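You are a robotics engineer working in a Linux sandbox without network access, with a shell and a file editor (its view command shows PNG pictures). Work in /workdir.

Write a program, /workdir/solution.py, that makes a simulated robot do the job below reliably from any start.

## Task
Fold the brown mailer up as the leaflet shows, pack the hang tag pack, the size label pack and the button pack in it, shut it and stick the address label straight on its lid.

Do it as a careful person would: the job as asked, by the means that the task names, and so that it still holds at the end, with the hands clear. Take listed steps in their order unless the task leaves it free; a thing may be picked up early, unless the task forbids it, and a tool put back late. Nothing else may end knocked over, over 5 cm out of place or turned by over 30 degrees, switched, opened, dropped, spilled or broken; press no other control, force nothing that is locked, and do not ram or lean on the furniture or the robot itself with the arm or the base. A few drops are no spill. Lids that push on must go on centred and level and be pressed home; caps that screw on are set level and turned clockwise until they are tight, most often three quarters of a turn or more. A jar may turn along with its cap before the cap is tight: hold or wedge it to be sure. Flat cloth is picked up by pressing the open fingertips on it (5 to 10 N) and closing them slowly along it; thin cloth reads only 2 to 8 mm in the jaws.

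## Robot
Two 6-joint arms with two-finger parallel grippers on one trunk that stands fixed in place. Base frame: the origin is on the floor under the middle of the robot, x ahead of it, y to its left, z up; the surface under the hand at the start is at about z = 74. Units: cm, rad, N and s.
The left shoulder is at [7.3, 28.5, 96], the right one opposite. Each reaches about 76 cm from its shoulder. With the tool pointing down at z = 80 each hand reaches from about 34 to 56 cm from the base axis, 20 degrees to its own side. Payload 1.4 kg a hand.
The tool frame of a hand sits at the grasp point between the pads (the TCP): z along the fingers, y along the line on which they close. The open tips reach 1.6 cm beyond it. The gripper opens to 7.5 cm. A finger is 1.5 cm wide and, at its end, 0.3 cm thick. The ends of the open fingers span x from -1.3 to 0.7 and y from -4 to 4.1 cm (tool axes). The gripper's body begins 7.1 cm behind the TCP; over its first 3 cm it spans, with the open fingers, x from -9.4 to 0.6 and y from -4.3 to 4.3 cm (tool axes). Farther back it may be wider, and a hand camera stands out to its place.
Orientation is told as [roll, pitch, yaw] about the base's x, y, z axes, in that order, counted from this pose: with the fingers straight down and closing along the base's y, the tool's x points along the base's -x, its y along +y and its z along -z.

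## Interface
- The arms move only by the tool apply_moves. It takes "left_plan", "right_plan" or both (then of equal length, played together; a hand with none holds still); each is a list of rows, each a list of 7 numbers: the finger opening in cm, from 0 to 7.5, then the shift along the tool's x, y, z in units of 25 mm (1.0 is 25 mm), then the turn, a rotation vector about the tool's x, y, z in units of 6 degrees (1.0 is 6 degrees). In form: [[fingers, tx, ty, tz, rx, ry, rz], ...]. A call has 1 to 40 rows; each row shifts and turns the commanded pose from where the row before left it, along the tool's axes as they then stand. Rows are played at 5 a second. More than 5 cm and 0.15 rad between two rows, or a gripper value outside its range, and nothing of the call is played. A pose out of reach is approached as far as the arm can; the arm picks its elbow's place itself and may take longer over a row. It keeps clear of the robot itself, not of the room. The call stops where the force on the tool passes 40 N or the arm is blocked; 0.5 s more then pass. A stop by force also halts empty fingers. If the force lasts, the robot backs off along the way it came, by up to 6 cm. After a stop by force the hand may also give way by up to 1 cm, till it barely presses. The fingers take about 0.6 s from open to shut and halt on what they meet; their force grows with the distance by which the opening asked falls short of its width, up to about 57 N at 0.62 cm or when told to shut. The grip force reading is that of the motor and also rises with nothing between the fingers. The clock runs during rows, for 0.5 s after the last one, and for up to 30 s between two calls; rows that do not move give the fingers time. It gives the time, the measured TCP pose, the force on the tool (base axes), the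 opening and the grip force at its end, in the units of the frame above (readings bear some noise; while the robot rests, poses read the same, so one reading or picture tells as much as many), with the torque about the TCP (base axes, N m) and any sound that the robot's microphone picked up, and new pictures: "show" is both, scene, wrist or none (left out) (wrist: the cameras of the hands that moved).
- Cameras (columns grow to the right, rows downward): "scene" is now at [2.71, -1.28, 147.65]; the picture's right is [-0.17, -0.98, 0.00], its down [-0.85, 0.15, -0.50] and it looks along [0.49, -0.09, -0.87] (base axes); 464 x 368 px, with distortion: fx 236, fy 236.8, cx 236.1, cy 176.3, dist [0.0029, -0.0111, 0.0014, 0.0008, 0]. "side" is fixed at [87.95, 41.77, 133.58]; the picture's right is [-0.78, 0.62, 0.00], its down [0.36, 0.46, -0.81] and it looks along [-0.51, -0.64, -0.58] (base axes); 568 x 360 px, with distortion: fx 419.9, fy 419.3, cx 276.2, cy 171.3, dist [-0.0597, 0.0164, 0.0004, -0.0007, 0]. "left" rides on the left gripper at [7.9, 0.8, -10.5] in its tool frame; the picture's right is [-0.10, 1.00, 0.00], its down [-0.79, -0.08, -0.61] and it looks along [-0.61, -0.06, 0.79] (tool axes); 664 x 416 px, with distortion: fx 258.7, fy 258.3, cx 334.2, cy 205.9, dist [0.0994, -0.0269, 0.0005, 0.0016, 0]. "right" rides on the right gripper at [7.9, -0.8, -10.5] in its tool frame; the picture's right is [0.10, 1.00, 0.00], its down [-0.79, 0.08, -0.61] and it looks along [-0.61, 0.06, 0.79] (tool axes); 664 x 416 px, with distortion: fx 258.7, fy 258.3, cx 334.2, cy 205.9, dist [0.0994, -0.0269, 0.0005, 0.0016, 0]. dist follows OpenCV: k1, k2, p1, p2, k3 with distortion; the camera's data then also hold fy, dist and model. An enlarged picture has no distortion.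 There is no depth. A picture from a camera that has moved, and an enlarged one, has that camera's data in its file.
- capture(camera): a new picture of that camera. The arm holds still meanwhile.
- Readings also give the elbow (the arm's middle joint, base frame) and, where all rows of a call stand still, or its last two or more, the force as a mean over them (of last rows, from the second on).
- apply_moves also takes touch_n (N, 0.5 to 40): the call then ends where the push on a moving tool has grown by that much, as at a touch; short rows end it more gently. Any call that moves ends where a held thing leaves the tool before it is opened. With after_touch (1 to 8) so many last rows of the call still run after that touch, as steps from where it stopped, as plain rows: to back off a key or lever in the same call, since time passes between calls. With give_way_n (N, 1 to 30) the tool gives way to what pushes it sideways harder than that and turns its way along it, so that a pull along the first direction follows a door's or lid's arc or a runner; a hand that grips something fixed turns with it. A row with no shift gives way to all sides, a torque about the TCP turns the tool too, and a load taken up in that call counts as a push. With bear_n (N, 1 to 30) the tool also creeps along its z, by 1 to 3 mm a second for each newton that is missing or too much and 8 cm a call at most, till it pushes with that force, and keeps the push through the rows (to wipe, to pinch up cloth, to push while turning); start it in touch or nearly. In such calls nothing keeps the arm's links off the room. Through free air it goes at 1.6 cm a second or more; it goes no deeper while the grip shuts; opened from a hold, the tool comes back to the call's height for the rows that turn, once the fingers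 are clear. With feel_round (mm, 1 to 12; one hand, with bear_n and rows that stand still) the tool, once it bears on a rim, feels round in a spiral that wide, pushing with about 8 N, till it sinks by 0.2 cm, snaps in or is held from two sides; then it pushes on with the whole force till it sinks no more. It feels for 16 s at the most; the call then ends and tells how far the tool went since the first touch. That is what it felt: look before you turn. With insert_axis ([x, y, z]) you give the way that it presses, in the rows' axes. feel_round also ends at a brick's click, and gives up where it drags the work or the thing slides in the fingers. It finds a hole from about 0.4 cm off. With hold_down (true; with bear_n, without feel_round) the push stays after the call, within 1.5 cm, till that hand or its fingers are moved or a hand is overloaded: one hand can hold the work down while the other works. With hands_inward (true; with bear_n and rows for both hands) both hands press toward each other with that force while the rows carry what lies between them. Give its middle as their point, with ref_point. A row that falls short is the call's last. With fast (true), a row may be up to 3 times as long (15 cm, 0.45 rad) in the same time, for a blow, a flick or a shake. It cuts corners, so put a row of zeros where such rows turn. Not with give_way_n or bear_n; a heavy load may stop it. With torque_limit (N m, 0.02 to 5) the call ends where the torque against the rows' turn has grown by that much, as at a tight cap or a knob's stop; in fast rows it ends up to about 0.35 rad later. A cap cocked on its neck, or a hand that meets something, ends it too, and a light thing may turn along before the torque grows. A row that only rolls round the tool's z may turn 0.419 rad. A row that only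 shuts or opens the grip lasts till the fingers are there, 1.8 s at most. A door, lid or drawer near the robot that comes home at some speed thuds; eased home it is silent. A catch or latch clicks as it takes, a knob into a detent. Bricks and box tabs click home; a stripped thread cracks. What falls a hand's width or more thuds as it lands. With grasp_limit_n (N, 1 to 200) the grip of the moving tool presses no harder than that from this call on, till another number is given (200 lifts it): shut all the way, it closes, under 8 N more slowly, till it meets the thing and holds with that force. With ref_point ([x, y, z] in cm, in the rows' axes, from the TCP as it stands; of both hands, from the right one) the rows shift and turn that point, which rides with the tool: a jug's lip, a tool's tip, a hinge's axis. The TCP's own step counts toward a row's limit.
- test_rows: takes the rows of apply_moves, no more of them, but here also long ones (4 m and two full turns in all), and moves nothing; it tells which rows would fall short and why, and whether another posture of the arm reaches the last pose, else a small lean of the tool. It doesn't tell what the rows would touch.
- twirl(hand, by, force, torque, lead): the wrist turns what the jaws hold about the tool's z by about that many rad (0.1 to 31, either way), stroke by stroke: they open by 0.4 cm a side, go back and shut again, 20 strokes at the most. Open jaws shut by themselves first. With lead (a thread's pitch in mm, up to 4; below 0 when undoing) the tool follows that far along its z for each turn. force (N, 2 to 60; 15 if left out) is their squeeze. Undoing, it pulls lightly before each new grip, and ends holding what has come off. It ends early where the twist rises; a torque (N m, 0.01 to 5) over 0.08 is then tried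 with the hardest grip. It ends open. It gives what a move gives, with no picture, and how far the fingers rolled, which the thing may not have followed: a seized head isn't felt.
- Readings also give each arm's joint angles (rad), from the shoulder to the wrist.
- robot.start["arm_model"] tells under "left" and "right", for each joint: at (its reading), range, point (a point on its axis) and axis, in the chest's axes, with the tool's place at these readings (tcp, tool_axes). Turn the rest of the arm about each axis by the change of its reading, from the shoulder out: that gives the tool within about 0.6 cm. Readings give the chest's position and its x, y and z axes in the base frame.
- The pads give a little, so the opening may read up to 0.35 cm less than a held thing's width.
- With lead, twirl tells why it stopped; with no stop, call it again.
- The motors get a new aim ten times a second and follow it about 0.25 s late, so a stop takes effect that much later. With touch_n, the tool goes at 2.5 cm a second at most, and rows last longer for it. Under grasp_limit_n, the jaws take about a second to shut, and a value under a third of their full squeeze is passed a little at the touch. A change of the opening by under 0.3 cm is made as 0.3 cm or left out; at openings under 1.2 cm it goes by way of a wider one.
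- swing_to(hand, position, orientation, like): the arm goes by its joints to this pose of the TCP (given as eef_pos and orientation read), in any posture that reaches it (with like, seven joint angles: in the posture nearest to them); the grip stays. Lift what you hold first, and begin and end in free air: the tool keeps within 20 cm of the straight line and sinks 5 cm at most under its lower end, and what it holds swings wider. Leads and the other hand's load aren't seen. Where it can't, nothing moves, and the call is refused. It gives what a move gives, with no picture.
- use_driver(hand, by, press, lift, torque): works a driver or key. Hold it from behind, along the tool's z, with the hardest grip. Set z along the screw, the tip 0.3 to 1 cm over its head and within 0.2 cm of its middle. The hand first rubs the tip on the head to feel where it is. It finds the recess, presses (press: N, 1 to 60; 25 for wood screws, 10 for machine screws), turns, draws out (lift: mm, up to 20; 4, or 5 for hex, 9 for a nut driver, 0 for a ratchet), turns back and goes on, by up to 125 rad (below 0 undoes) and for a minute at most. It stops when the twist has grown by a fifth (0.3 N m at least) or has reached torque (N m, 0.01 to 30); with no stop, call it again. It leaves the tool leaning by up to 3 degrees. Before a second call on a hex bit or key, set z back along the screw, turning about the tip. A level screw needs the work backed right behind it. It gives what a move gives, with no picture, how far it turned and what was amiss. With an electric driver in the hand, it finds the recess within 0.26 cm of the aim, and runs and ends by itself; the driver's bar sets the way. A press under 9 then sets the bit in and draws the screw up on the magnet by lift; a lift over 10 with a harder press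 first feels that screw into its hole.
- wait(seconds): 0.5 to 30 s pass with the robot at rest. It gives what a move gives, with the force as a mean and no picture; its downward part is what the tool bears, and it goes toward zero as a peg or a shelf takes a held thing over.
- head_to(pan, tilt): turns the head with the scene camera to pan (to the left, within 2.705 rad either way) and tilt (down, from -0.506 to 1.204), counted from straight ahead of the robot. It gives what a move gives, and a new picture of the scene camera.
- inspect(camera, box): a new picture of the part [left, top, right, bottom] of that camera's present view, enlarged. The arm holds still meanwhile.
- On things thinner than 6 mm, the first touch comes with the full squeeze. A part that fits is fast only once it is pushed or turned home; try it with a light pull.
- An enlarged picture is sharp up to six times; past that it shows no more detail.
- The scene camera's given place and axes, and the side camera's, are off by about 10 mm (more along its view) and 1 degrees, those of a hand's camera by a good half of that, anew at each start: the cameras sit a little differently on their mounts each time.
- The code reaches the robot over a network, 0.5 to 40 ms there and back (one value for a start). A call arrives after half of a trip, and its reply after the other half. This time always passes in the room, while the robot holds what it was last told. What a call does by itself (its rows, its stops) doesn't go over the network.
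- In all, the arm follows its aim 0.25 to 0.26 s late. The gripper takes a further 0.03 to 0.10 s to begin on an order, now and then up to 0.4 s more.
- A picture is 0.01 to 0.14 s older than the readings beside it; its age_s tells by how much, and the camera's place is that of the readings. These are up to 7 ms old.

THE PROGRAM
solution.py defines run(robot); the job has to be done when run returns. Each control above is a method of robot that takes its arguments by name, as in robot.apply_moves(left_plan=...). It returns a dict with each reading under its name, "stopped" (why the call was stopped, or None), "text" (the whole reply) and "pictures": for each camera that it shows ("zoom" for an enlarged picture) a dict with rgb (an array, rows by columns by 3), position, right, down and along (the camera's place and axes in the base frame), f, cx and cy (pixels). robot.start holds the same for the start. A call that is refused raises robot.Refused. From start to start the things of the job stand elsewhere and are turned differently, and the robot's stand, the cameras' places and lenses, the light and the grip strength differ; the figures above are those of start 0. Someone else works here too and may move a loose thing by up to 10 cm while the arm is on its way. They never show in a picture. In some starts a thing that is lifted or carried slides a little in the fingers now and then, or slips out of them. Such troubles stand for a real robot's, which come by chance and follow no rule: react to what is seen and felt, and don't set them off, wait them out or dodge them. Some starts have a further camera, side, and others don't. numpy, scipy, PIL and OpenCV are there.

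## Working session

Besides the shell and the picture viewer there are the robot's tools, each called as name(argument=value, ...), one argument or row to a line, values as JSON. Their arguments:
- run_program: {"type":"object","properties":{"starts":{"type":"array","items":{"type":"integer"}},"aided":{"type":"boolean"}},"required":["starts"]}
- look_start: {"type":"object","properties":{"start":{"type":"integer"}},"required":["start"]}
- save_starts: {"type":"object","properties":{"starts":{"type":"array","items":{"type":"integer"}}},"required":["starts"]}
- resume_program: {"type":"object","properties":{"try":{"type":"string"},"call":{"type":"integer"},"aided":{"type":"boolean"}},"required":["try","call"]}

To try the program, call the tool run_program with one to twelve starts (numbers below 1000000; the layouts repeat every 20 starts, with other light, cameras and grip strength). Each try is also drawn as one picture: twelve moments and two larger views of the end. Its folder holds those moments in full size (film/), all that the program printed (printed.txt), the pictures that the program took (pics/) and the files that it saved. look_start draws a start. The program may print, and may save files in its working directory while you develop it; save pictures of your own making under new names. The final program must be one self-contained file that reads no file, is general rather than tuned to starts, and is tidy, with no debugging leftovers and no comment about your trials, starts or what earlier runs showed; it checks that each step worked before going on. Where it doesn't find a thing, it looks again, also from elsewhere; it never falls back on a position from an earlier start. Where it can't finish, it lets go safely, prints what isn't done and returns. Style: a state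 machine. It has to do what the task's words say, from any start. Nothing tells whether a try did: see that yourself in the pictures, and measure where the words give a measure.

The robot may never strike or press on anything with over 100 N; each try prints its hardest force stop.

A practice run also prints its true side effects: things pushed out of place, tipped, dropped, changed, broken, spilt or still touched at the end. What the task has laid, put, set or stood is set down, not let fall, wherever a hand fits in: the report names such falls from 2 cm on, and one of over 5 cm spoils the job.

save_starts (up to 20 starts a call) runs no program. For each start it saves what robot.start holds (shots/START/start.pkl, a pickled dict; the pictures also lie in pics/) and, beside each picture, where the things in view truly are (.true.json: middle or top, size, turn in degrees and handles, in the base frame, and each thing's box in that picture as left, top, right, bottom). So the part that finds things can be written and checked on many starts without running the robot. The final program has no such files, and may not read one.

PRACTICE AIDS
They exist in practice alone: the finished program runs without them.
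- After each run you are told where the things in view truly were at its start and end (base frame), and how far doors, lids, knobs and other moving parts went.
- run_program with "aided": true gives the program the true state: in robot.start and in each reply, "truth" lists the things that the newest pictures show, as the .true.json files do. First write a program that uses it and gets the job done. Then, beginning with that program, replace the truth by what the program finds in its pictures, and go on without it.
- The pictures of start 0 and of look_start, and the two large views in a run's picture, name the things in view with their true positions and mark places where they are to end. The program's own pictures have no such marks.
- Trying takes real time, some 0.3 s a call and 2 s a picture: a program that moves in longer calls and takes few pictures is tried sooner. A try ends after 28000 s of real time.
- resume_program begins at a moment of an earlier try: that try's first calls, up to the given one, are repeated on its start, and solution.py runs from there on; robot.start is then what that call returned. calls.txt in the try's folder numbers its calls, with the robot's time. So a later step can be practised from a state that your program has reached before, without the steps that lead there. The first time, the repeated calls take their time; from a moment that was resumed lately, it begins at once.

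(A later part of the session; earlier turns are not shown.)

```bash
cd /workdir && sed -n 1,290p p5_job.py
```

```text
# ---------------------------------------------------------------- moving things

# Places on the blank for the left and the right fingertip to slide it by.
DRAG_SPOTS = [((0, 13), (0, -13)), ((16, 0), (-9, 0)), ((-9, 0), (16, 0)), ((0, -13), (0, 13))]
LABEL_PLACE = vec(0, -2.1, LID_TOP)      # as the leaflet shows it from above
LABEL_DROOP = 5                          # by how much the label hangs more steeply than the fingers that hold it


def pack_stop(centre, camera, lean, g, up=0.0):
    """The right hand across a pack, leaning about the line on which its fingers close."""
    c, s = cos_sin(lean)
    R = yawed(camera - 180) @ ahead(lean) @ down(180)
    return Stop(centre + yawed(camera) @ vec(lean / 25, 0, 0.7 * c + 0.65 * abs(s) - 0.5 + up) - 0.9 * R[:, 2], R, g)


def stack_place(level):
    """The middle of a pack in the box, with so many under it."""
    return vec(0.6, 0, CARD + (level + 0.5) * 1.7)


class Packer(Folder):
    """Slides the mailer about, and handles the packs and the label."""

    # ---- the mailer

    def way_to_place(self):
        """The blank's poses on its way to the work place, clear of what stays where it is."""
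        start, goal = vec(*self.centre[:2], wrap(self.yaw)), self.work_place()
        fixed = np.vstack([self.feeder_points(), self.leaflet, np.linspace((10, self.wall, 0), (80, self.wall, 0), 70)])

        def through(*poses):
            return np.vstack([start] + [np.linspace(a, b, int(np.abs((b - a) / (1.5, 1.5, 4)).max()) + 2)[1:] for a, b in zip((start,) + poses, poses)])

        turning_places = [goal[:2] + (dx, dy) for dx in (0, 3, 6) for dy in (-4, 0, 4)]
        ways = [through(goal)] + [through(vec(*p, start[2]), vec(*p, 0), goal) for p in turning_places]
        return min(ways, key=lambda way: sum(0.1 + max(0, 1.4 - blank_gap(pose, fixed)) ** 2 for pose in way))

    def slide_blank(self, way):
        """Slides the blank along the first part of its way under two pressed fingertips."""
        hands, obstacles = self.hands, self.obstacles()
        way = way[np.abs(way[:, 2] - way[0, 2]) < 36]
        spots = max(DRAG_SPOTS, key=lambda pair: (yawed(way[[0, -1], 2].mean())[:2, :2] @ np.subtract(*pair))[1])
        plans = {}
        for h, spot in zip(SIDE, spots):
            options = []
            for lean in (0, 15, -12, 30):
                for shift in (0, 3.5, -3.5):
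                    point = vec(*spot, CARD) + shift * (vec(1, 0, 0) if spot[0] == 0 else vec(0, 1, 0))
                    R = ahead(lean) @ down(180)
                    stops = [Stop(vec(x, y, TABLE) + yawed(yaw) @ point - R @ CORNER, R, 0, FREE, CORNER) for x, y, yaw in way]
                    options.append((min(1.5, self.room_at(h, stops[::3] + stops[-1:], obstacles)), stops))
            plans[h] = max(options, key=lambda option: option[0])[1]
        for h, (first, *_) in plans.items():
            self.travel(h, first._replace(p=first.p + 4 * UP))
        hands.move(**{h: landing(stops[0]._replace(push=-9 * UP)) for h, stops in plans.items()})
        offsets = {h: hands.pose(h)[0] - stops[0].p for h, stops in plans.items()}

        def sliding(h):
            stops = plans[h]
            headings = [unit(b.p - a.p + 1e-9) for a, b in zip(stops, stops[1:])]
            return [stop._replace(p=stop.p + offsets[h], push=6 * (0.8 * heading - UP)) for stop, heading in zip(stops, headings[:1] + headings)]

        hands.move(step=1, **{h: sliding(h) for h in SIDE})
        ends = {h: sliding(h)[-1] for h in SIDE}
        hands.move(**{h: [end._replace(p=end.p + (end.p - hands.pose(h)[0]) * (1, 1, 0))] * 2 for h, end in ends.items()})
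        hands.move(**{h: [Stop(hands.pose(h)[0] + up * UP, ends[h].R) for up in (0, 5)] for h in SIDE})
        self.centre, self.yaw = vec(*way[-1, :2], TABLE), way[-1, 2]

    def carry_box(self):
        """Takes the box by its finished side walls and slides it to the work place."""
        hands = self.hands
        for h in SIDE:
            self.pinch_wall(h, 0)
        holds = {h: (self.local(hands.goal(h)[0]), yawed(-self.yaw) @ hands.goal(h)[1]) for h in SIDE}
        *place, self.yaw = self.work_place()
        self.centre = vec(*place, TABLE)
        hands.move(step=1, turn=3, **{h: [self.at(p, R, 0, FREE)] * 2 for h, (p, R) in holds.items()})
        for h in SIDE:
            self.let_go(h)

    # ---- the packs

    def grasp(self, name, centre, yaw, leans=(0, 10, -12, 20, 30, -25, 40, 50), skews=(0, 18, -18)):
        """The camera side and the least lean with which the right hand can take a pack there."""
        obstacles = self.obstacles(but=name)
        for lean, skew, camera in product(leans, skews, (yaw, yaw + 180)):
            g = PACKS[name].size[1] + (3 if skew else 2)
            if self.room_at("right", [pack_stop(centre, camera + skew, lean, g, up) for up in (0, 6)], obstacles, True) > 0.3:
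                return camera + skew, lean

    @staticmethod
    def in_way(name, place, way, spare=0.0):
        """Whether a pack would be touched by the sliding blank, or be too near it at the end for the fingers."""
        points = block(*place, PACKS[name].size, 1.5)
        return blank_gap(way[-1], points) < 2.4 + spare or any(blank_gap(pose, points) < 1 + spare for pose in way)

    def free_spot(self, name, lean, way):
        """A place beside the blank's way where a pack can be put down with this lean and taken again upright."""
        size, others, (_, _, z) = PACKS[name].size, cKDTree(self.pack_points(but=name)), self.packs[name][0]
        spots = [(vec(x, y, z), yaw) for x in np.arange(max(25, self.table_front + 5.5), 57, 1.0)
                 for y in np.arange(max(-40, self.wall + 6), -18, 1.0) for yaw in (180, 225, 135, 270)]
        corners = vec((28, -34), (54, -34), (54, -22))
        for place in sorted(spots, key=lambda spot: np.linalg.norm(spot[0][:2] - corners, axis=1).min() + 3 * (spot[1] != 180)):
            room = block(*place, size + (0, 3, 0), 1.5)
            if room[:, 1].min() < self.wall + 1 or others.query(room)[0].min() < 1 or self.in_way(name, place, way, 0.8):
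                continue
            if (put := self.grasp(name, *place, [lean], [0])) and self.grasp(name, *place, (0, 10)):
                return place[0], put[0]

    def take_pack(self, name, camera, lean):
        """Looks again from above the pack, and lifts it if it is still there."""
        hands, (centre, yaw) = self.hands, self.packs[name]
        g = PACKS[name].size[1] + (3 if abs(wrap(camera - yaw, 180)) > 5 else 2)
        self.travel("right", pack_stop(centre, camera, lean, g, 6))
        seen = fit_pack(self.hand_view("right"), name, centre, yaw)
        if seen is None or np.linalg.norm(seen[0] - centre) > 2:
            raise Trouble(f"the {name} is not where it was")
        centre, camera = seen[0], camera + wrap(seen[1] - yaw, 180)
        self.move("right", [pack_stop(centre, camera, lean, g, up) for up in (2.5, 0)])
        hands.rest("right", 0, rows=3, options=dict(grasp_limit_n=15))
        self.held["right"] = name, pack_stop(centre, camera, lean, 0)
        del self.packs[name]
        self.check_held(name)
        self.move("right", pack_stop(centre, camera, lean, 0, 4))
        self.check_held(name)

    def check_held(self, name):
        if abs(self.hands.width("right") - PACKS[name].size[1]) > 0.7:
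            del self.held["right"]
            raise Trouble(f"the {name} is not in the fingers")

    def put_pack(self, name, stop_at):
        """Sets the held pack down; stop_at gives the hand's stop at a height over its place."""
        hands = self.hands
        self.move("right", [stop_at(1.5), stop_at(0.5), stop_at(0), stop_at(0)._replace(push=-3 * UP)])
        self.check_held(name)
        del self.held["right"]
        hands.rest("right", PACKS[name].size[1] + 0.8, options=dict(grasp_limit_n=200))
        self.move("right", [stop_at(0.3)._replace(g=None), stop_at(3)._replace(g=None)])

    def put_pack_back(self):
        """Sets the held pack down where it was taken."""
        name, stop = self.held["right"]
        self.check_held(name)
        self.travel("right", stop._replace(p=stop.p + 4 * UP), load=3.5)
        self.put_pack(name, lambda up: stop._replace(p=stop.p + up * UP))

    def shift_pack(self, name, way):
        """Brings a pack towards where it is out of the way and easy to reach; false if there is no such place."""
        found = self.grasp(name, *self.packs[name])
        spot = found and self.free_spot(name, found[1], way)
        if not spot:
            return not self.grasp(name, *self.packs[name], (0, 10, -12, 20)) and self.draw_pack_in(name)
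        if np.linalg.norm(spot[0] - self.packs[name][0]) < 1.2 and abs(wrap(spot[1] - found[0], 180)) < 10:
            return False
        self.take_pack(name, *found)
        self.travel("right", pack_stop(*spot, found[1], 0, 4), load=3.5)
        self.put_pack(name, lambda up: pack_stop(*spot, found[1], 0, up))
        self.packs[name] = spot
        return True

    def draw_pack_in(self, name):
        """Hooks the fingertips behind a pack that cannot be grasped and draws it into the open; false if there is no room."""
        (centre, yaw), obstacles, options = self.packs[name], self.obstacles(but=name), []
        off = centre - vec(42, -26, 0)
        for turn, lean, camera in product((0, 30, -30, 70, -70), (45, 25, 60, 0), (180, 270, 90, 0)):
            axes = yawed(np.degrees(np.arctan2(off[1], off[0])) + turn)
            behind = ((block(centre, yaw, PACKS[name].size) - centre) @ axes[:, 0]).max() + 1.5 + lean / 50
            R, g = axes @ ahead(lean) @ down(camera), 0 if camera % 180 else 3
            stops = [Stop(vec(*centre[:2], TABLE + up) + (behind - back) * axes[:, 0] - R @ TIP, R, g)
                     for back, up in ((1, 6), (0, 2.5), (0, 1), (5, 1), (9.5, 1), (8.5, 1.3), (9.5, 6))]
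            swept = np.vstack([block(centre - back * axes[:, 0], yaw, PACKS[name].size, 1.5) for back in (3, 7)])
            room = min(self.room_at("right", stops[::2], obstacles), obstacles.query(swept)[0].min(), swept[:, 1].min() - self.wall)
            options.append((min(room, 1) - abs(turn) / 100 - 0.2 * (g == 0), stops))
        room, stops = max(options, key=lambda option: option[0])
        if room > -1:
            self.travel("right", stops[0])
            self.move("right", stops[1:], step=1.2)
        return room > -1

    def pack(self, name, camera, lean, level):
        """Lays a pack in the middle of the box, on top of those that are there."""
        def over(up, u=0.0, v=0.0, forward=9):
            stop = pack_stop(stack_place(level) + (u, v, 0.2 + up), 270, lean, 0)
            return self.at(stop.p + 0.9 * stop.R[:, 2], ahead(forward) @ stop.R, 0, vec(0, 0, 0.9))

        high = 8.5 - 1.7 * level
        self.take_pack(name, camera, lean)
        self.travel("right", over(high, -1.6, -19, 15), load=3.5)
        self.check_held(name)
        self.move("right", over(high, -0.9, 0, 15))
        self.put_pack(name, over)
        self.move("right", [over(*x)._replace(g=None) for x in ((high, -1.1, 0, 15), (high + 1, -3.6, -6, 15))])

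    def in_box(self, view, name, level):
        """Whether a pack is seen lying on top of the others, clear of where the lid's flaps go."""
        place = self.world(stack_place(level))
        for shift, turn in product(((0, 0, 0), (0, 2.5, 0), (0, -2.5, 0), (2, 0, 0), (-2, 0, 0)), (90, 60, 120)):
            if found := fit_pack(view, name, place + shift, self.yaw + turn):
                return (abs(self.local(block(*found, PACKS[name].size))) < (5.9, 8.2, LID_TOP)).all()
        return False

    # ---- the label

    def take_label(self):
        """Pinches the label's free end and peels it off the feeder."""
        def pinching(along, up, g, lean):
            centre, heading = self.label
            R = yawed(heading) @ ahead(lean) @ down(90)
            return Stop(centre + yawed(heading) @ vec(along - LABEL_GRIP, 0, up) - R @ TIP, R, g)

        lean = next((a for a in (60, 55, 50) if all(self.hands.reaches("left", pinching(-4, up, 0, a)) for up in (0, 6))), 45)
        self.travel("left", pinching(-3, 7, 2.6, lean - 15))
        seen = fit_label(self.hand_view("left"), *self.label)
        if seen is None or np.linalg.norm(seen[0] - self.label[0]) > 2:
            raise Trouble("the label is not where it was")
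        self.label = seen
        self.move("left", [pinching(*x, 2.6, lean) for x in ((-4, 3), (-4, 0.6), (-2.5, 0.2), (0, 0.2), (0, 0.2))])
        self.move("left", [pinching(0, 0.4, 1.3, lean)] + [pinching(0, 0.7, 0, lean)] * 3)
        self.held["left"] = "label", pinching(0, 0.7, 0, lean)
        self.move("left", [pinching(*x, 0, lean) for x in ((0, 1.5), (0.3, 3), (0.3, 4.5), (-1, 7))], step=1)

    def label_in_fingers(self, axes):
        """Looks with the right hand's camera at the label that hangs over the lid; gives its shift and turn if it is seen."""
        for point, inward in (((6, -4, 16), 3), ((6, -8, 15), 12)):
            self.travel("right", self.at(LABEL_PLACE + point, tool("right", 8, inward, 80), 7.5))
            if (seen := fit_hanging_label(self.hand_view("right"), self.world(self.where("left")), axes)) is not None:
                return seen

    def stick_label(self):
        """Lays the held label on the lid, far end first; the right hand holds it down while the left one lets go."""
        def laying(u, up, g=0.0):
            return self.at(LABEL_PLACE + (u, 0, up) + shift, turn @ ahead(lean) @ down(90), g)

        def sloping(angle, up=0.0):
            c, s = cos_sin(angle)
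            return laying(4.05 - 6.8 * c, 6.8 * s + up)

        shift, turn = np.zeros(3), np.eye(3)
        for lean in (60, 57, 54, 51, 48):
            if self.hands.leeway("left", laying(-5.8, 2)) > 0.5:
                break
        slope = 90 - lean + LABEL_DROOP
        hanging = ahead(-slope)
        self.travel("left", sloping(slope, 2.6), load=6)
        seen = self.label_in_fingers(yawed(self.yaw) @ hanging)
        if seen is None:
            self.travel("right", PARKED["right"])
            self.travel("left", LOOKOUT["left"]._replace(g=0), load=6)
            if self.spot(search_label, fit_label):
                del self.held["left"]
                raise Trouble("the label is still on the feeder")
            self.travel("left", sloping(slope, 2.6), load=6)
        else:
            across, twist = seen
            turn = hanging @ yawed(-twist) @ hanging.T
            shift = LABEL_GRIP * hanging[:, 0] - turn @ hanging @ vec(LABEL_GRIP, across, 0)
        self.move("left", [sloping(slope, 0.5)] * 2 + [sloping(angle) for angle in np.linspace(slope - 3, 7, 4)], step=1)
        holding = [self.at(LABEL_PLACE + (1.5, v, up), tool("right", 5, 35, 90), 0, CORNER, -n * UP) for v, up, n in ((-3, 5, 0), (0, 1, 0), (0, 0, 0), (0, 0, 6))]
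        self.travel("right", holding[0])
        self.move("right", holding[1:])
        del self.held["left"]
        self.move("left", [laying(-2.5, 1.1, 1.3)] * 3)
        self.move("left", [laying(*x, 1.3) for x in ((-3.5, 1.2), (-5, 1.4), (-5.8, 2), (-5.8, 6))], step=1)
        self.lift_off("right", 4)
        self.travel("left", LOOKOUT["left"])

    def rub_label(self):
        """Presses the label down all along its length."""
        def touching(u, up, n=0):
            return self.at(LABEL_PLACE + (u, 0, up), ahead(10) @ down(180), 3.6, CORNER, -n * UP)

        self.travel("right", touching(3, 4))
        self.move("right", [touching(u, *x) for u in (3.2, 1.6, 0, -1.6, -3.2) for x in ((1,), (0,), (0, 8), (0, 8), (0,), (1,))])
        self.lift_off("right", 5)

    def label_on_lid(self, view):
        """The label's distance from its place on the lid and its turn, if it is seen there."""
        place = self.world(LABEL_PLACE)
        for shift in ((0, 0, 0), (0, 2, 0), (0, -2, 0), (2, 0, 0), (-2, 0, 0)):
            if found := fit_label(view, place + shift, self.yaw):
                return np.linalg.norm((found[0] - place)[:2]), wrap(found[1] - self.yaw)


# ---------------------------------------------------------------- the job

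class State(Enum):
    SURVEY = "finding the things"
```

```bash
cd /workdir && sed -n 290,560p p5_job.py
```

```text
    SURVEY = "finding the things"
    CALIBRATE = "calibrating the hands"
    PLACE = "putting the blank in its place"
    INNER_WALLS = "creasing the inner walls"
    BACK_EARS = "folding the back ears"
    FRONT_WALL = "raising the front wall"
    FRONT_EARS = "folding the front ears"
    OUTER_WALLS = "creasing the outer walls"
    SIDE_WALLS = "locking the side walls"
    PACKS = "packing the packs"
    WINGS = "folding the lid's wings"
    LID = "shutting the lid"
    LABEL = "sticking the label on"
    RUB = "pressing the label down"
    DONE = "done"


class GiveUp(Exception):
    """A step has been tried too often."""


class Job(Packer):
    """The state machine. A state's method checks what was last seen, acts once if need be, and returns the next state."""
    BOTH = ("right", "left")

    def __init__(self, robot):
        super().__init__(robot)
        self.state, self.tries, self.calibrated, self.packed = State.SURVEY, Counter(), set(), []

    def run(self):
        try:
            while self.state is not State.DONE:
                try:
                    self.state = getattr(self, "do_" + self.state.name.lower())()
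                except (Trouble, self.robot.Refused) as trouble:
                    print(f"While {self.state.value}: {trouble}")
                    self.recover()
        except GiveUp as reason:
            states = list(State)
            print(f"Gave up {reason}. Not done:", "; ".join(state.value for state in states[states.index(self.state):-1]))
        self.holding.clear()
        self.free_hands()

    def may_try(self, what, times):
        self.tries[what] += 1
        return self.tries[what] <= times

    def insist(self, what, times):
        if not self.may_try(what, times):
            raise GiveUp(what)

    def free_hands(self):
        """Takes the hands off the work, the one that pressed it down last. A held pack is set down; a label or a wall is kept."""
        hands = self.hands
        for h in (hands.moved_last, OTHER[hands.moved_last]):
            try:
                if h in self.holding:
                    self.move(h, self.holding[h])
                    continue
                if h == "right" and h in self.held:
                    self.lift_off(h, 3)
                    self.put_pack_back()
                if h in self.held:
                    self.travel(h, LOOKOUT[h]._replace(g=0), load=6)
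                    continue
                if hands.pose(h)[0][2] < TABLE + 16 or hands.opening[h] < 7.5:
                    self.let_go(h, 6)
                self.travel(h, LOOKOUT[h])
            except (Trouble, self.robot.Refused) as trouble:
                print(f"While freeing the {h} hand: {trouble}")

    def recover(self):
        """Frees the hands and looks at everything afresh."""
        while True:
            self.insist("recovering", 15)
            self.free_hands()
            try:
                if len(self.calibrated) == 2:
                    self.look(*self.loose_creases())
                    self.find_packs([name for name in PACKS if name not in self.packed])
                return
            except (Trouble, self.robot.Refused) as trouble:
                print(f"While looking again: {trouble}")

    def moved_to_place(self, slack):
        """Takes one step towards having the blank at the work place with no pack in the way, if that is needed."""
        way = self.way_to_place()
        if blocking := [name for name, place in self.packs.items() if self.in_way(name, place, way)]:
            self.insist("moving packs out of the way", 12)
            if not any(self.shift_pack(name, way) for name in sorted(self.packs, key=lambda name: name not in blocking)):
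                raise Trouble(f"there is no free place for the {blocking[0]}")
            self.find_packs(PACKS)
        elif self.off_place() > slack and self.may_try(f"sliding the blank while {self.state.value}", 10):
            self.slide_blank(way)
            self.look()
        else:
            return False
        return True

    # ---- the states

    def do_survey(self):
        self.insist("looking for the things", 3)
        self.centre = vec(35, 0, TABLE)
        self.park()
        if self.find_blank(with_head=True) < 0.6:
            raise Trouble("the flat mailer is not clearly seen")
        self.find_bounds()
        return State.CALIBRATE

    def do_calibrate(self):
        for h in self.BOTH:
            if h not in self.calibrated:
                self.insist("calibrating the hands", 6)
                centre, yaw, share = self.centre, self.yaw, self.calibrate_hand(h)
                self.find_blank()
                if share > 0.7 and np.linalg.norm(self.centre - centre) < 0.3 and abs(wrap(self.yaw - yaw)) < 1:
                    self.calibrated.add(h)
                return State.CALIBRATE
        self.find_label()
        self.find_packs(PACKS)
        return State.PLACE

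    def do_place(self):
        return State.PLACE if self.moved_to_place(1) else State.INNER_WALLS

    def do_inner_walls(self):
        if self.moved_to_place(2.5):
            return State.INNER_WALLS
        for h in self.BOTH:
            if self.folds[h + " top"] + self.folds[h + " inner"] < 29:
                self.insist(f"creasing the {h} inner wall", 12)
                self.crease_inner_wall(h)
                self.look(h + " inner")
                return State.INNER_WALLS
        return State.BACK_EARS

    def do_back_ears(self):
        if self.moved_to_place(2.5):
            return State.BACK_EARS
        for side in self.BOTH:
            name = side + " back ear"
            if self.folds[name] < 82 and self.may_try(name, 10):
                self.fold_back_ear(side)
                self.look(name)
                return State.BACK_EARS
        return State.FRONT_WALL

    def do_front_wall(self):
        if self.moved_to_place(2.5):
            return State.FRONT_WALL
        if self.folds["front"] < 58:
            self.insist("raising the front wall", 12)
            self.raise_front()
        elif self.folds["front"] < 76 and self.may_try("setting the front wall", 3):
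            self.set_front()
        else:
            return State.FRONT_EARS
        self.look("front")
        return State.FRONT_WALL

    def do_front_ears(self):
        for h in self.BOTH:
            name = h + " front ear"
            if self.folds[name] < 78:
                self.insist("folding the " + name, 4)
                self.fold_front_ear(h)
                self.look(name)
                return State.FRONT_EARS
        return State.FRONT_EARS if self.moved_to_place(2) else State.OUTER_WALLS

    def do_outer_walls(self):
        for h in self.BOTH:
            if self.folds[h + " outer"] < 30:
                self.insist(f"creasing the {h} outer wall", 4)
                self.crease_outer_wall(h)
                self.look(h + " outer", h + " inner")
                return State.OUTER_WALLS
        return State.SIDE_WALLS

    def do_side_walls(self):
        h = next((h for h in self.BOTH if not self.locked(h)), None)
        for holder in [holder for holder in self.holding if self.locked(OTHER[holder])]:
            self.let_go(holder)
        if h is None:
            self.look()
            return State.PACKS
        if OTHER[h] in self.holding:
            self.insist(f"locking the {h} wall", 5)
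            self.roll_wall(h)
            self.look(h + " outer", h + " top", h + " inner")
        else:
            self.insist("holding the box", 5)
            self.pinch_wall(OTHER[h]) if self.locked(OTHER[h]) else self.hold_back_up()
            self.look("back")
        return State.SIDE_WALLS

    def do_packs(self):
        if self.off_place() > 2.5 and self.may_try("moving the box", 3):
            self.carry_box()
            self.look()
            return State.PACKS
        waiting = [name for name in PACKS if name not in self.packed]
        if not waiting:
            return State.WINGS
        name, level = waiting[0], len(self.packed)
        self.insist("packing the " + name, 6)
        self.find_packs(waiting)
        if name in self.packs and np.linalg.norm(self.local(self.packs[name][0])[:2]) > 9:
            found = self.grasp(name, *self.packs[name], (0, 10, -12, 20))
            if not found:
                self.shift_pack(name, self.way_to_place()[-1:])
                return State.PACKS
            self.pack(name, *found, level)
        if self.in_box(self.look(), name, level):
            self.packed.append(name)
            self.packs.pop(name, None)
        return State.PACKS

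    def do_wings(self):
        least = min(self.folds[h + " wing"] for h in SIDE)
        if least < 45:
            self.insist("creasing the wings", 3)
            self.crease_wings()
        elif least < 84 and self.may_try("flattening the wings", 3):
            self.flatten_wings()
        else:
            return State.LID
        self.look("left wing", "right wing", "lid")
        return State.WINGS

    def do_lid(self):
        if self.folds["lid"] > 86:
            return State.LABEL
        if self.off_place() > 3.5 and self.may_try("moving the box", 5):
            self.carry_box()
        elif self.folds["tuck"] < 22:
            self.insist("creasing the tuck flap", 3)
            self.crease_tuck()
        else:
            self.insist("shutting the lid", 4)
            self.shut_lid()
        self.look("lid", "tuck")
        return State.LID

    def do_label(self):
        self.insist("sticking the label on", 4)
        if "left" not in self.held:
            if self.tries["sticking the label on"] > 1 and self.label_on_lid(self.look()):
                return State.RUB
            self.find_label()
            self.take_label()
        self.stick_label()
        return State.RUB

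    def do_rub(self):
        self.insist("pressing the label down", 3)
        self.rub_label()
        seen = self.label_on_lid(self.look("lid"))
        if seen is None:
            raise Trouble("the label is not seen on the lid")
        print(f"The label lies {seen[0]:.1f} cm from its place, turned by {seen[1]:.0f} degrees; the lid is at {self.folds['lid']:.0f} degrees.")
        return State.DONE if self.folds["lid"] > 86 else State.RUB


def run(robot):
    Job(robot).run()
```

```bash
cd /workdir && cat p2b_track.py; cat aid.py; cat xfull.py; cat lg2.py
```

```text
# ---------------------------------------------------------------- following the mailer as it is folded

NAMES = list(PANELS)
CREASE_RANGE = {"outer": (0, 96), "inner": (0, 180), "back": (0, 100), "lid": (-15, 96), "ear": (-15, 110)}


def lineage(name):
    return [] if name == "base" else [name] + lineage(PANELS[name][0])


def rim_table():
    """Points along every panel's outline: its number, the point, the outward direction and whether the edge is a cut one."""
    rows = []
    for number, (*_, outline) in enumerate(PANELS.values()):
        corners = np.array(outline, np.float32)
        for a, b in zip(corners, np.roll(corners, 1, 0)):
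            out = unit(vec(b[1] - a[1], a[0] - b[0]) + 1e-9)
            out *= -cv2.pointPolygonTest(corners, tuple((a + b) / 2 + 0.02 * out), False)
            count = round(np.linalg.norm(b - a) / RIM_STEP)
            rows += [(number, *(a + (b - a) * (k + 0.5) / count), CARD / 2, *out, 0) for k in range(count)]
    rows = np.array(rows)
    return rows[:, 0].astype(int), rows[:, 1:4], rows[:, 4:]


def panel_map():
    """The panels' numbers all over the flat blank, and -1 off it."""
    numbers = np.full((60 * GRID, 60 * GRID), -1, np.int8)
    for number, (*_, outline) in enumerate(PANELS.values()):
        cv2.fillPoly(numbers, [np.round((np.array(outline) + GRID_ORIGIN) * GRID).astype(np.int32)], number)
    return numbers


RIM_STEP = 0.7
RIM_PANEL, RIM_POINT, RIM_OUT = rim_table()
PANEL_MAP = panel_map()
RIM_CUT = PANEL_MAP[tuple(((RIM_POINT + 0.12 * RIM_OUT)[:, 1::-1] * GRID + GRID_ORIGIN[::-1] * GRID).round().astype(int).T)] < 0
TURNS_WITH = np.array([[crease in lineage(name) for crease in NAMES] for name in NAMES])
CORNER_PANEL = np.concatenate([[k] * len(PANELS[name][3]) for k, name in enumerate(NAMES)])
CORNER_POINT = np.array([(u, v, CARD / 2) for *_, outline in PANELS.values() for u, v in outline])


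class Shape:
    """The mailer in the room, given as x, y, yaw and every panel's crease angle."""

    def __init__(self, x):
        frames, B = panel_frames(dict(zip(NAMES, x[3:]))), yawed(x[2])
        self.centre = vec(x[0], x[1], TABLE)
        self.R, self.t = B @ np.array([frames[name][0] for name in NAMES]), np.array([frames[name][1] for name in NAMES]) @ B.T + self.centre
        self.corners = self.placed(CORNER_PANEL, CORNER_POINT)

    def placed(self, panels, points):
        return np.einsum("nij,nj->ni", self.R[panels], points) + self.t[panels]

    def silhouette(self, view, shrink):
        pixels = np.round(((view.pixels(self.corners) + 0.5) / shrink - 0.5) * 16).astype(np.int32)
        mask = np.zeros((view.size[::-1] // shrink).astype(int), np.uint8)
        for k in range(len(NAMES)):
            cv2.fillPoly(mask, [pixels[CORNER_PANEL == k]], 1, shift=4)
        return mask

    def edges(self, view):
        """The rim points in view: their numbers, places, directions across the edge, lengths, and whether card lies behind."""
        R, points = self.R[RIM_PANEL], self.placed(RIM_PANEL, RIM_POINT)
        out, sight = np.einsum("nij,nj->ni", R, RIM_OUT), points - view.p
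        distance = np.linalg.norm(sight, axis=1)
        across = np.cross(sight, np.cross(out, R[..., 2])) / distance[:, None]
        length = np.linalg.norm(across, axis=1)
        across *= (np.copysign(1, (across * out).sum(1)) / (length + 1e-9))[:, None]
        points += across * abs((across * R[..., 2]).sum(1))[:, None] * CARD / 2
        eye, rays = np.einsum("ki,kij->kj", view.p - self.t, self.R)[:, None], (points + 0.25 * across - view.p) @ self.R
        far = (CARD / 2 - eye[..., 2]) / (rays[..., 2] + 1e-9)
        cells = np.clip((eye[..., :2] + far[..., None] * rays[..., :2] + GRID_ORIGIN) * GRID + 0.5, 0, 60 * GRID - 1).astype(int)
        hit = PANEL_MAP[cells[..., 1], cells[..., 0]] == np.arange(len(NAMES))[:, None]
        behind = (np.where(hit, far, np.inf).min(0) - 1) * distance
        seen = np.flatnonzero(((behind > 0.6) | (RIM_CUT & (behind > -0.2))) & view.shows(points, 4))
        return seen, points[seen], across[seen], length[seen] * RIM_STEP, np.isfinite(behind[seen])

    def motion(self, rim, points, across):
        """How far rim points move across their edges for each cm or degree."""
        pivots = self.placed(np.arange(len(NAMES)), np.array([(*PANELS[name][1], CARD / 2) for name in NAMES]))
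        axes = np.einsum("kij,kj->ki", self.R, np.array([(*PANELS[name][2], 0) for name in NAMES]))
        creases = (np.cross(axes, points[:, None] - pivots) * across[:, None]).sum(2) * TURNS_WITH[RIM_PANEL[rim]]
        return np.c_[across[:, :2], np.radians(np.cross(points - self.centre, across)[:, 2]), np.radians(creases)]


class CardView:
    """A view as evidence of card: 1 on it, -1 on the table or the wall, 0 on whatever may cover it."""

    def __init__(self, view):
        warm, off = view.tint[..., 0], view.tint[..., 1] - 0.44 * view.tint[..., 0]
        usual = np.median(view.light[(abs(view.tint) < 0.06).all(-1) & (view.light > np.median(view.light) - 0.2)])
        card = np.clip((warm - 0.2) / 0.1, -1, 1)
        coloured = np.clip((np.maximum(abs(off), warm - 0.55) - 0.06) / 0.04, 0, 1)
        dark = np.clip((usual - 0.65 - view.light) / 0.2, 0, 1) * (card < 0)
        self.view, self.card = view, (card * (1 - coloured) * (1 - dark)).astype(np.float32)
        columns, rows = (view.size // 4).astype(int)
        self.small = self.card[:4 * rows, :4 * columns].reshape(rows, 4, columns, 4).mean((1, 3))
        self.both = np.dstack([self.card, view.light])

    def steps(self, points, across, inner, offsets):
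        """How much the picture looks like an edge of card at these offsets (cm) from rim points."""
        first = self.view.pixels(points)
        per_cm = self.view.pixels(points + across) - first
        pixel = 1.3 * per_cm / (np.linalg.norm(per_cm, axis=1)[:, None] + 1e-9)
        middle = first[:, None] + offsets[:, None] * per_cm[:, None]
        inside, outside = sample(self.both, middle - pixel[:, None]), sample(self.both, middle + pixel[:, None])
        contrast = abs(inside[..., 1] - outside[..., 1])
        on_card = np.clip(np.minimum(inside[..., 0], outside[..., 0]) + 0.7, 0, 1) * (np.maximum(inside[..., 0], outside[..., 0]) > 0.3)
        return np.where(inner[:, None], on_card * contrast / (contrast + 0.1), (inside[..., 0] - outside[..., 0]) / 2)

    def score(self, shape):
        _, points, across, length, inner = shape.edges(self.view)
        if not len(points):
            return 0.0
        cell = (4 * np.linalg.norm(shape.centre - self.view.p) / self.view.focal[0]) ** 2
        edges = self.steps(points, across, inner, vec(-0.15, 0, 0.15)).max(1)
        return (edges - 0.35) @ length + 0.3 * cell * self.small[shape.silhouette(self.view, 4) > 0].sum()


def shift_mailer(seen, x):
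    """Slides and turns the mailer until its silhouette covers the card in one view."""
    view, padded, best = seen.view, np.pad(seen.small - 0.2 * (seen.small != 0), 36), (-np.inf,)
    for turn in range(-44, 45, 4):
        turned = x + turn * (np.arange(len(x)) == 2)
        mask = Shape(turned).silhouette(view, 4).astype(np.float32)
        score = cv2.matchTemplate(padded.astype(np.float32), mask - (cv2.dilate(mask, np.ones((7, 7))) - mask) / 2, cv2.TM_CCORR) / mask.sum()
        best = max(best, (score.max() - abs(turn) / 2000, turn, *cv2.minMaxLoc(score)[3]))
    z = Shape(x).corners[:, 2].mean()
    moved = view.on_level(view.pixels(vec(x[0], x[1], z)) + 4 * (vec(*best[2:]) - 36), z)[0]
    return np.r_[moved[:2], x[2] + best[1], x[3:]]


def refine_mailer(views, x, spread, reaches):
    """Draws the mailer's edges onto those of the pictures; also gives the share of its silhouette that fits."""
    start, prior, share = x, np.diag(1 / spread ** 2), 0.0
    for reach in reaches:
        shape, offsets, rows = Shape(x), np.linspace(-reach, reach, 17), []
        for seen in views:
            rim, points, across, length, inner = shape.edges(seen.view)
            if len(rim):
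                steps = seen.steps(points, across, inner, offsets)
                peaks = np.maximum(0, steps - 0.7 * steps.max(1)[:, None]) * np.exp(-(offsets / reach) ** 2)
                peaks *= abs(offsets - offsets[peaks.argmax(1), None]) < 0.25
                rows.append(np.c_[peaks @ offsets / (peaks.sum(1) + 1e-9), steps.max(1), length, inner, shape.motion(rim, points, across)])
        rows = np.vstack(rows)
        (miss, strength, length, inner), J, step = rows[:, :4].T, rows[:, 4:], 0 * x
        for _ in range(3):
            weight = length * np.clip(strength - 0.25, 0, 1) / (1 + ((miss - J @ step) / (reach / 3)) ** 2) / 0.15 ** 2
            step = np.linalg.solve(J.T @ (J * weight[:, None]) + prior, J.T @ (weight * miss) + prior @ (start - x))
        x = x + step
        share = np.average((strength > 0.35) & (abs(miss) < 0.25), weights=length * (1 - inner) + 1e-9)
    return x, share


def bent(x, name, angle):
    """The mailer with one crease at another angle; an inner wall shares its angle with the wall's top."""
    x, k = x.copy(), 3 + NAMES.index(name)
    x[k] = angle
    if name.endswith("inner"):
        x[k - 1] = np.interp(angle, [70, 96, 110, 180], [0, 21, 38, 82])
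        x[k] -= x[k - 1]
    return x


def track_mailer(views, guesses, changed):
    """The mailer's place and creases in these views, the first one the head's, and the share of its silhouette that fits.

    guesses are likely states, the likeliest first; the changed creases are tried at every angle.
    """
    views = [CardView(view) for view in views]
    changed = [name for name in NAMES[1:] if name in changed and not name.endswith("top")]

    def spread(of_changed, of_others):
        return np.r_[3, 3, 10, [of_changed if name in changed else 0.5 if name.endswith("top") else of_others for name in NAMES]]

    def score(x):
        shape = Shape(x)
        return sum(seen.score(shape) for seen in views) - 0.03 * np.minimum(abs(x - guesses[0])[3:], 60).sum()

    kept = [refine_mailer(views, shift_mailer(views[0], shift_mailer(views[0], x)), spread(0.5, 0.5), (1.2, 0.7, 0.4))[0] for x in guesses]
    for name in changed * min(2, len(changed)):
        low, high = CREASE_RANGE.get(name.split()[-1], (0, 120))
        peaks = [(score(x), x) for x in kept]
        for x in kept:
            tried = [bent(x, name, angle) for angle in range(low, high + 1, 3)]
            scores = np.r_[-np.inf, [score(x) for x in tried], -np.inf]
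            peaks += [(s, x) for s, x, a, b in zip(scores[1:], tried, scores, scores[2:]) if s >= max(a, b)]
        kept, top = [], max(s for s, _ in peaks)
        for s, x in sorted(peaks, key=lambda peak: -peak[0]):
            if len(kept) < 3 and s > top - 25 and all(abs(x - other).max() > 7 for other in kept):
                kept.append(x)
        kept = [refine_mailer(views, x, spread(12, 0.5), (0.6, 0.4))[0] for x in kept]
    return max((refine_mailer(views, x, spread(12, 3), (0.7, 0.5, 0.35, 0.35)) for x in kept), key=lambda fit: score(fit[0]))
BOUNDS={(36.6,-10.0):(24,75,-56),(36.6,4.3):(18,75,-46),(25.5,-2.3):(15,63,-44),(34.1,-11.2):(17,68,-48),(38.0,-3.7):(25.5,77,-44),(33.2,3.2):(19,70,-43),(42.5,4.9):(25,77,-44),(44.1,2.3):(26.5,81,-43),(39.3,2.0):(24,77,-44),(39.2,0.7):(21,74,-42),(38.8,2.1):(29.5,77,-44),(51.0,-2.3):(25,78,-43),(43.3,2.2):(20,74,-45),(26.7,4.0):(15,66,-44),(41.5,-3.3):(29.5,85,-44),(31.3,-1.1):(17,68,-45),(38.9,0.1):(24.5,70,-45),(25.3,1.1):(15,68,-44),(33.7,3.9):(21,71,-45),(34.7,-0.9):(21,71,-45)}
def fmt(folds, keys=None): return ' '.join(f"{short(k)}={v:.0f}" for k, v in folds.items() if (abs(v) > 1.5 if keys is None else k in keys))
def logged(cls, names):
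    for n in names:
        def w(s, *a, _f=getattr(cls, n), _n=n, **k):
            log(f'- {s.robot.n} {_n}', *[x for x in a if isinstance(x, (str, int, float))]); return _f(s, *a, **k)
        setattr(cls, n, w)
def stepped(cls):
    for st in list(State)[:-1]:
        def w(s, _f=getattr(cls, 'do_' + st.name.lower())):
            s.ck(); return _f(s)
        setattr(cls, 'do_' + st.name.lower(), w)
class Logged(Dev): pass
logged(Logged, 'fold_back_ear raise_front crease_inner_wall set_front fold_front_ear crease_outer_wall hold_back_up roll_wall crease_wings flatten_wings crease_tuck shut_lid slide_blank carry_box take_pack shift_pack draw_pack_in pack take_label stick_label rub_label recover pinch_wall'.split())
stepped(Logged)
def true_state(s):
    T = s.robot.truth; t = T.get('brown mailer')
    folds = {keyof(k): v['now'] for k, v in T.items() if 'now' in v and keyof(k) in PANELS}
    if t: c, y = s.gauged(t['centre'], t['yaw']); return vec(*c[:2], TABLE), y, folds, t['tilt']
    return None, None, folds, None
class Aided(Logged):
    def find_bounds(s):
        s.save('over', [s.overview()], centre=s.centre, yaw=s.yaw); s.set_gauge(); s.robot.inspect(camera='scene', box=[150, 20, 330, 140])
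        f, l, w = BOUNDS[min(BOUNDS, key=lambda k: np.linalg.norm(s.gauge[0][:2] - k))]; d = s.gauge[1] - s.gauge[0]
        s.table_front, s.wall, s.leaflet = f, w, np.linspace((l, -25, 0), (l, 25, 0), 40); log('gauge', s.gauge, 'bounds', f, l, w)
    def calibrate_hand(s, h):
        r = Job.calibrate_hand(s, h); log('cal', h, '%.2f' % r, np.degrees(s.hands.arm[h].errors[:6]).round(1)); return r
    def true_pack(s, n):
        t = s.robot.truth.get(n); return t and s.gauged(t['centre'], t['yaw'] - 90)
    def true_label(s):
        t = s.robot.truth.get('address label'); return t and s.gauged(t['centre'], t['yaw'])
    def find_packs(s, names):
        s.park(); s.robot.truth.clear(); o = s.overview(); first = not getattr(s, 'had_packs', 0); s.had_packs = 1
        if any(n not in s.robot.truth for n in names):
            s.travel('right', Stop(vec(27, -28, TABLE + 24), down(180), 7.5)); s.save('hsearch', [s.hand_view('right')])
        for n in names:
            s.packs.pop(n, None); p = s.true_pack(n); log('   pack', n, p)
            if p:
                s.packs[n] = p
                if first: s.save('pack', [s.close_up(o, block(*p, (14, 14, 2)))], name=n)
    def find_label(s):
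        s.park(); o = s.overview(); s.label = s.true_label(); log('   label', s.label)
        s.save('label', [s.close_up(o, block(*s.label, (14, 14, 2))), o])
    def look(s, *changed):
        s.robot.truth.clear(); before = s.centre, s.yaw, dict(s.folds)
        for h in SIDE: s.travel(h, LOOKOUT[h])
        frames = panel_frames(s.folds)
        points = [s.world(frames[name][0] @ vec(u, v, 0) + frames[name][1]) for name, (*_, outline) in PANELS.items() for u, v in outline]
        views = [s.close_up(s.overview(), points, 10)] + [s.hand_view(h) for h in SIDE]
        c, y, folds, tilt = true_state(s)
        if c is None or any(k not in folds for k in changed if k in PANELS and k != 'base'):
            try: s.robot.capture(camera='side'); c, y, folds, tilt = true_state(s)
            except s.robot.Refused: pass
        s.save('look', views, centre=before[0], yaw=before[1], folds=before[2], changed=changed, packs=dict(s.packs), packed=list(s.packed), label=s.label, state=s.state.name)
        if c is not None: s.centre, s.yaw = c, y
        s.folds.update(folds)
        log(f'  LOOK {s.robot.n} t={s.robot.t:.0f}', c if c is None else c[:2].round(1), '%.0f' % s.yaw, f'TILT {tilt}' if tilt else '', '| pred', fmt(before[2], changed[:4]), '|', fmt(folds), '| hidden', ' '.join(short(k) for k in PANELS if k not in folds and k != 'base'))
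def aided_run(robot, cls=None):
    s = (cls or Aided)(robot); G = globals()
    def fit_pack(view, n, c, y): s.save('hpack', [view], name=n, guess=(c, y)); return s.true_pack(n)
    def fit_label(view, c, y): s.save('hlabel', [view], guess=(c, y)); return s.true_label()
    def fit_hanging_label(view, expected, axes): s.save('hang', [view], expected=expected, axes=axes); log('   hang', expected, s.true_label()); return 0, 0, 0
    G.update(fit_pack=fit_pack, fit_label=fit_label, fit_hanging_label=fit_hanging_label, print=lambda *a: log('PRINT', *a))
    try: s.run()
    except Exception: log(traceback.format_exc())
    t = s.robot.truth.get('address label'); m = s.robot.truth.get('brown mailer')
    if t and m: log('label in box frame', (vec(*t['centre']) - vec(*m['centre'][:2], 74)) @ yawed(m['yaw'] + 90), wrap(t['yaw'] - m['yaw']), t['tilt'])
    log('END', s.state.name, s.robot.n, s.robot.t)
def tr(s, tag, keys, h=None, cams=('side', 'scene'), hs=()):
    """log the truth of some creases, taking as few pictures as needed"""
    s.robot.truth.clear()
    for c in ([h] if h else []) + list(cams):
        try: s.robot.capture(camera=c)
        except s.robot.Refused: continue
        c_, y, folds, tilt = true_state(s)
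        if all(k in folds for k in keys): break
    log('  TR', s.robot.n, tag, ' '.join(f"{short(k)}={folds[k]:.1f}" if k in folds else short(k) + '=?' for k in keys), '' if c_ is None else f'box {c_[:2].round(1)} {y:.0f} {tilt}',
        *[f"| {x[0]} g={s.hands.width(x):.2f} gf={s.hands.last[x + '_grasp_force']:.0f} tip={s.where(x).round(2)} f={(s.hands.force(x) @ yawed(s.yaw)).round(0)} read={(vec(*s.hands.last[x + '_contact_force']) @ yawed(s.yaw)).round(0)}" for x in hs or ([h] if h else [])])
    return folds
Dev.tr = tr
class Checked(Logged):
    def find_bounds(s):
        Job.find_bounds(s); s.set_gauge(); s.robot.inspect(camera='scene', box=[150, 20, 330, 140])
        log('gauge', s.gauge, 'bounds', s.table_front, s.wall, s.leaflet[:, 0].min(), BOUNDS[min(BOUNDS, key=lambda k: np.linalg.norm(s.gauge[0][:2] - k))])
    calibrate_hand = Aided.calibrate_hand; true_pack = Aided.true_pack; true_label = Aided.true_label
    def find_packs(s, names):
        Job.find_packs(s, names); o = []
        for n in names:
            p, t = s.packs.get(n), s.true_pack(n)
            o.append(short(n) + (' MISSING' if p is None else f' {p[0][:2].round(0)} {p[1]:.0f}') + ('' if p is not None and t is not None and np.linalg.norm(p[0] - t[0]) < .6 else f' TRUE {t}'))
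        log('   packs', *o)
    def find_label(s):
        Job.find_label(s); log('   label', s.label, s.true_label())
    def look(s, *changed):
        s.robot.truth.clear(); before = s.centre, s.yaw, dict(s.folds); G = globals(); real = G['track_mailer']; got = []
        def spy(views, guesses, ch): r = real(views, guesses, ch); got.append((views, guesses, r)); return r
        G['track_mailer'] = spy
        try: return Job.look(s, *changed)
        finally:
            G['track_mailer'] = real
            if got:
                s.save('look', got[0][0], centre=before[0], yaw=before[1], folds=before[2], guesses=got[0][1], changed=changed, packs=dict(s.packs), packed=list(s.packed), label=s.label, state=s.state.name)
                c, y, folds, tilt = true_state(s); bad = [f'{short(k)}={s.folds[k]:.0f}/{v:.0f}' for k, v in folds.items() if abs(s.folds[k] - v) > 6]
                if c is not None and (np.linalg.norm(c - s.centre) > .45 or abs(wrap(y - s.yaw)) > 1.5): bad.append(f'{c[:2].round(1)} {y:.0f}')
                log(f'  LOOK {s.robot.n} t={s.robot.t:.0f}', s.centre[:2].round(1), '%.0f' % s.yaw, f'TILT {tilt}' if tilt else '', '| pred', fmt(before[2], changed[:4]), '|', fmt({**s.folds, **folds}), '| share', *['%.2f' % g[2][1] for g in got], *(['WRONG'] + bad if bad else []))
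TRACE = dict(shut_lid=['lid', 'tuck', 'back'])
def traced_move(s, h, stops, **how):
    r = Job.move(s, h, stops, **how); who = sys._getframe(1).f_code.co_name
    if who in TRACE: s.tr(who, TRACE[who], cams=('side', 'scene', 'right', 'left'), hs=(h,))
    return r
def seat(s, h):
    n = s.robot.n; r = Job.seat_tabs(s, h); log('   seat', h, r, 'calls', s.robot.n - n); return r
Checked.move = traced_move; Checked.seat_tabs = seat
def checked_run(robot, cls=None):
    s = (cls or Checked)(robot); G = globals(); real = dict(G)
    def fit_hanging_label(view, expected, axes):
        s.save('hang', [view], expected=expected, axes=axes); r = real['fit_hanging_label'](view, expected, axes); t = s.true_label(); log('   hang', r, 'true', t and ((t[0] - expected) @ axes, wrap(t[1] - s.yaw))); return r
    G.update(fit_hanging_label=fit_hanging_label, print=lambda *a: log('PRINT', *a))
    try: s.run()
    except Exception: log(traceback.format_exc())
    t = s.robot.truth.get('address label'); m = s.robot.truth.get('brown mailer')
    if t and m: log('label in box frame', (vec(*t['centre']) - vec(*m['centre'][:2], 74)) @ yawed(m['yaw'] + 90), wrap(t['yaw'] - m['yaw']), t['tilt'])
    log('END', s.state.name, s.robot.n, s.robot.t)
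TESTROWS = 0
def run(robot): checked_run(robot)
import sys,subprocess,re
# compact: collapse stroke series, drop repeats
out=subprocess.run(['python3','lg.py']+sys.argv[1:],capture_output=True,text=True).stdout.split('\n'); last=None; seen=set()
for l in out:
    m=re.match(r' (\d+) (crease_inner_wall \w+|fold_back_ear \w+|raise_front) => +(\[.*?\] \S+) .*?\((\w+)=\d+\)(.*)',l)
    if m:
        v=re.search(m[4]+r'=(-?\d+)',m[5]); t=(v[1] if v else '.')+(' '+m[5][m[5].index('WRONG'):] if 'WRONG' in m[5] else '')
        print((' '+t) if last==m[4] else f'{"" if last else chr(10)} | {m[1]} {m[4]} {m[3]}: {t}',end=''); last=m[4]; continue
    if l.startswith('====='): seen=set()
    k=re.sub(r'\d\.\d\d','',l)
    if k in seen or not l: continue
    seen.add(k); print('\n'+l.replace('; the commanded pose is now the measured one','').replace('stopped in ','')[:190],end=''); last=None
print()
```

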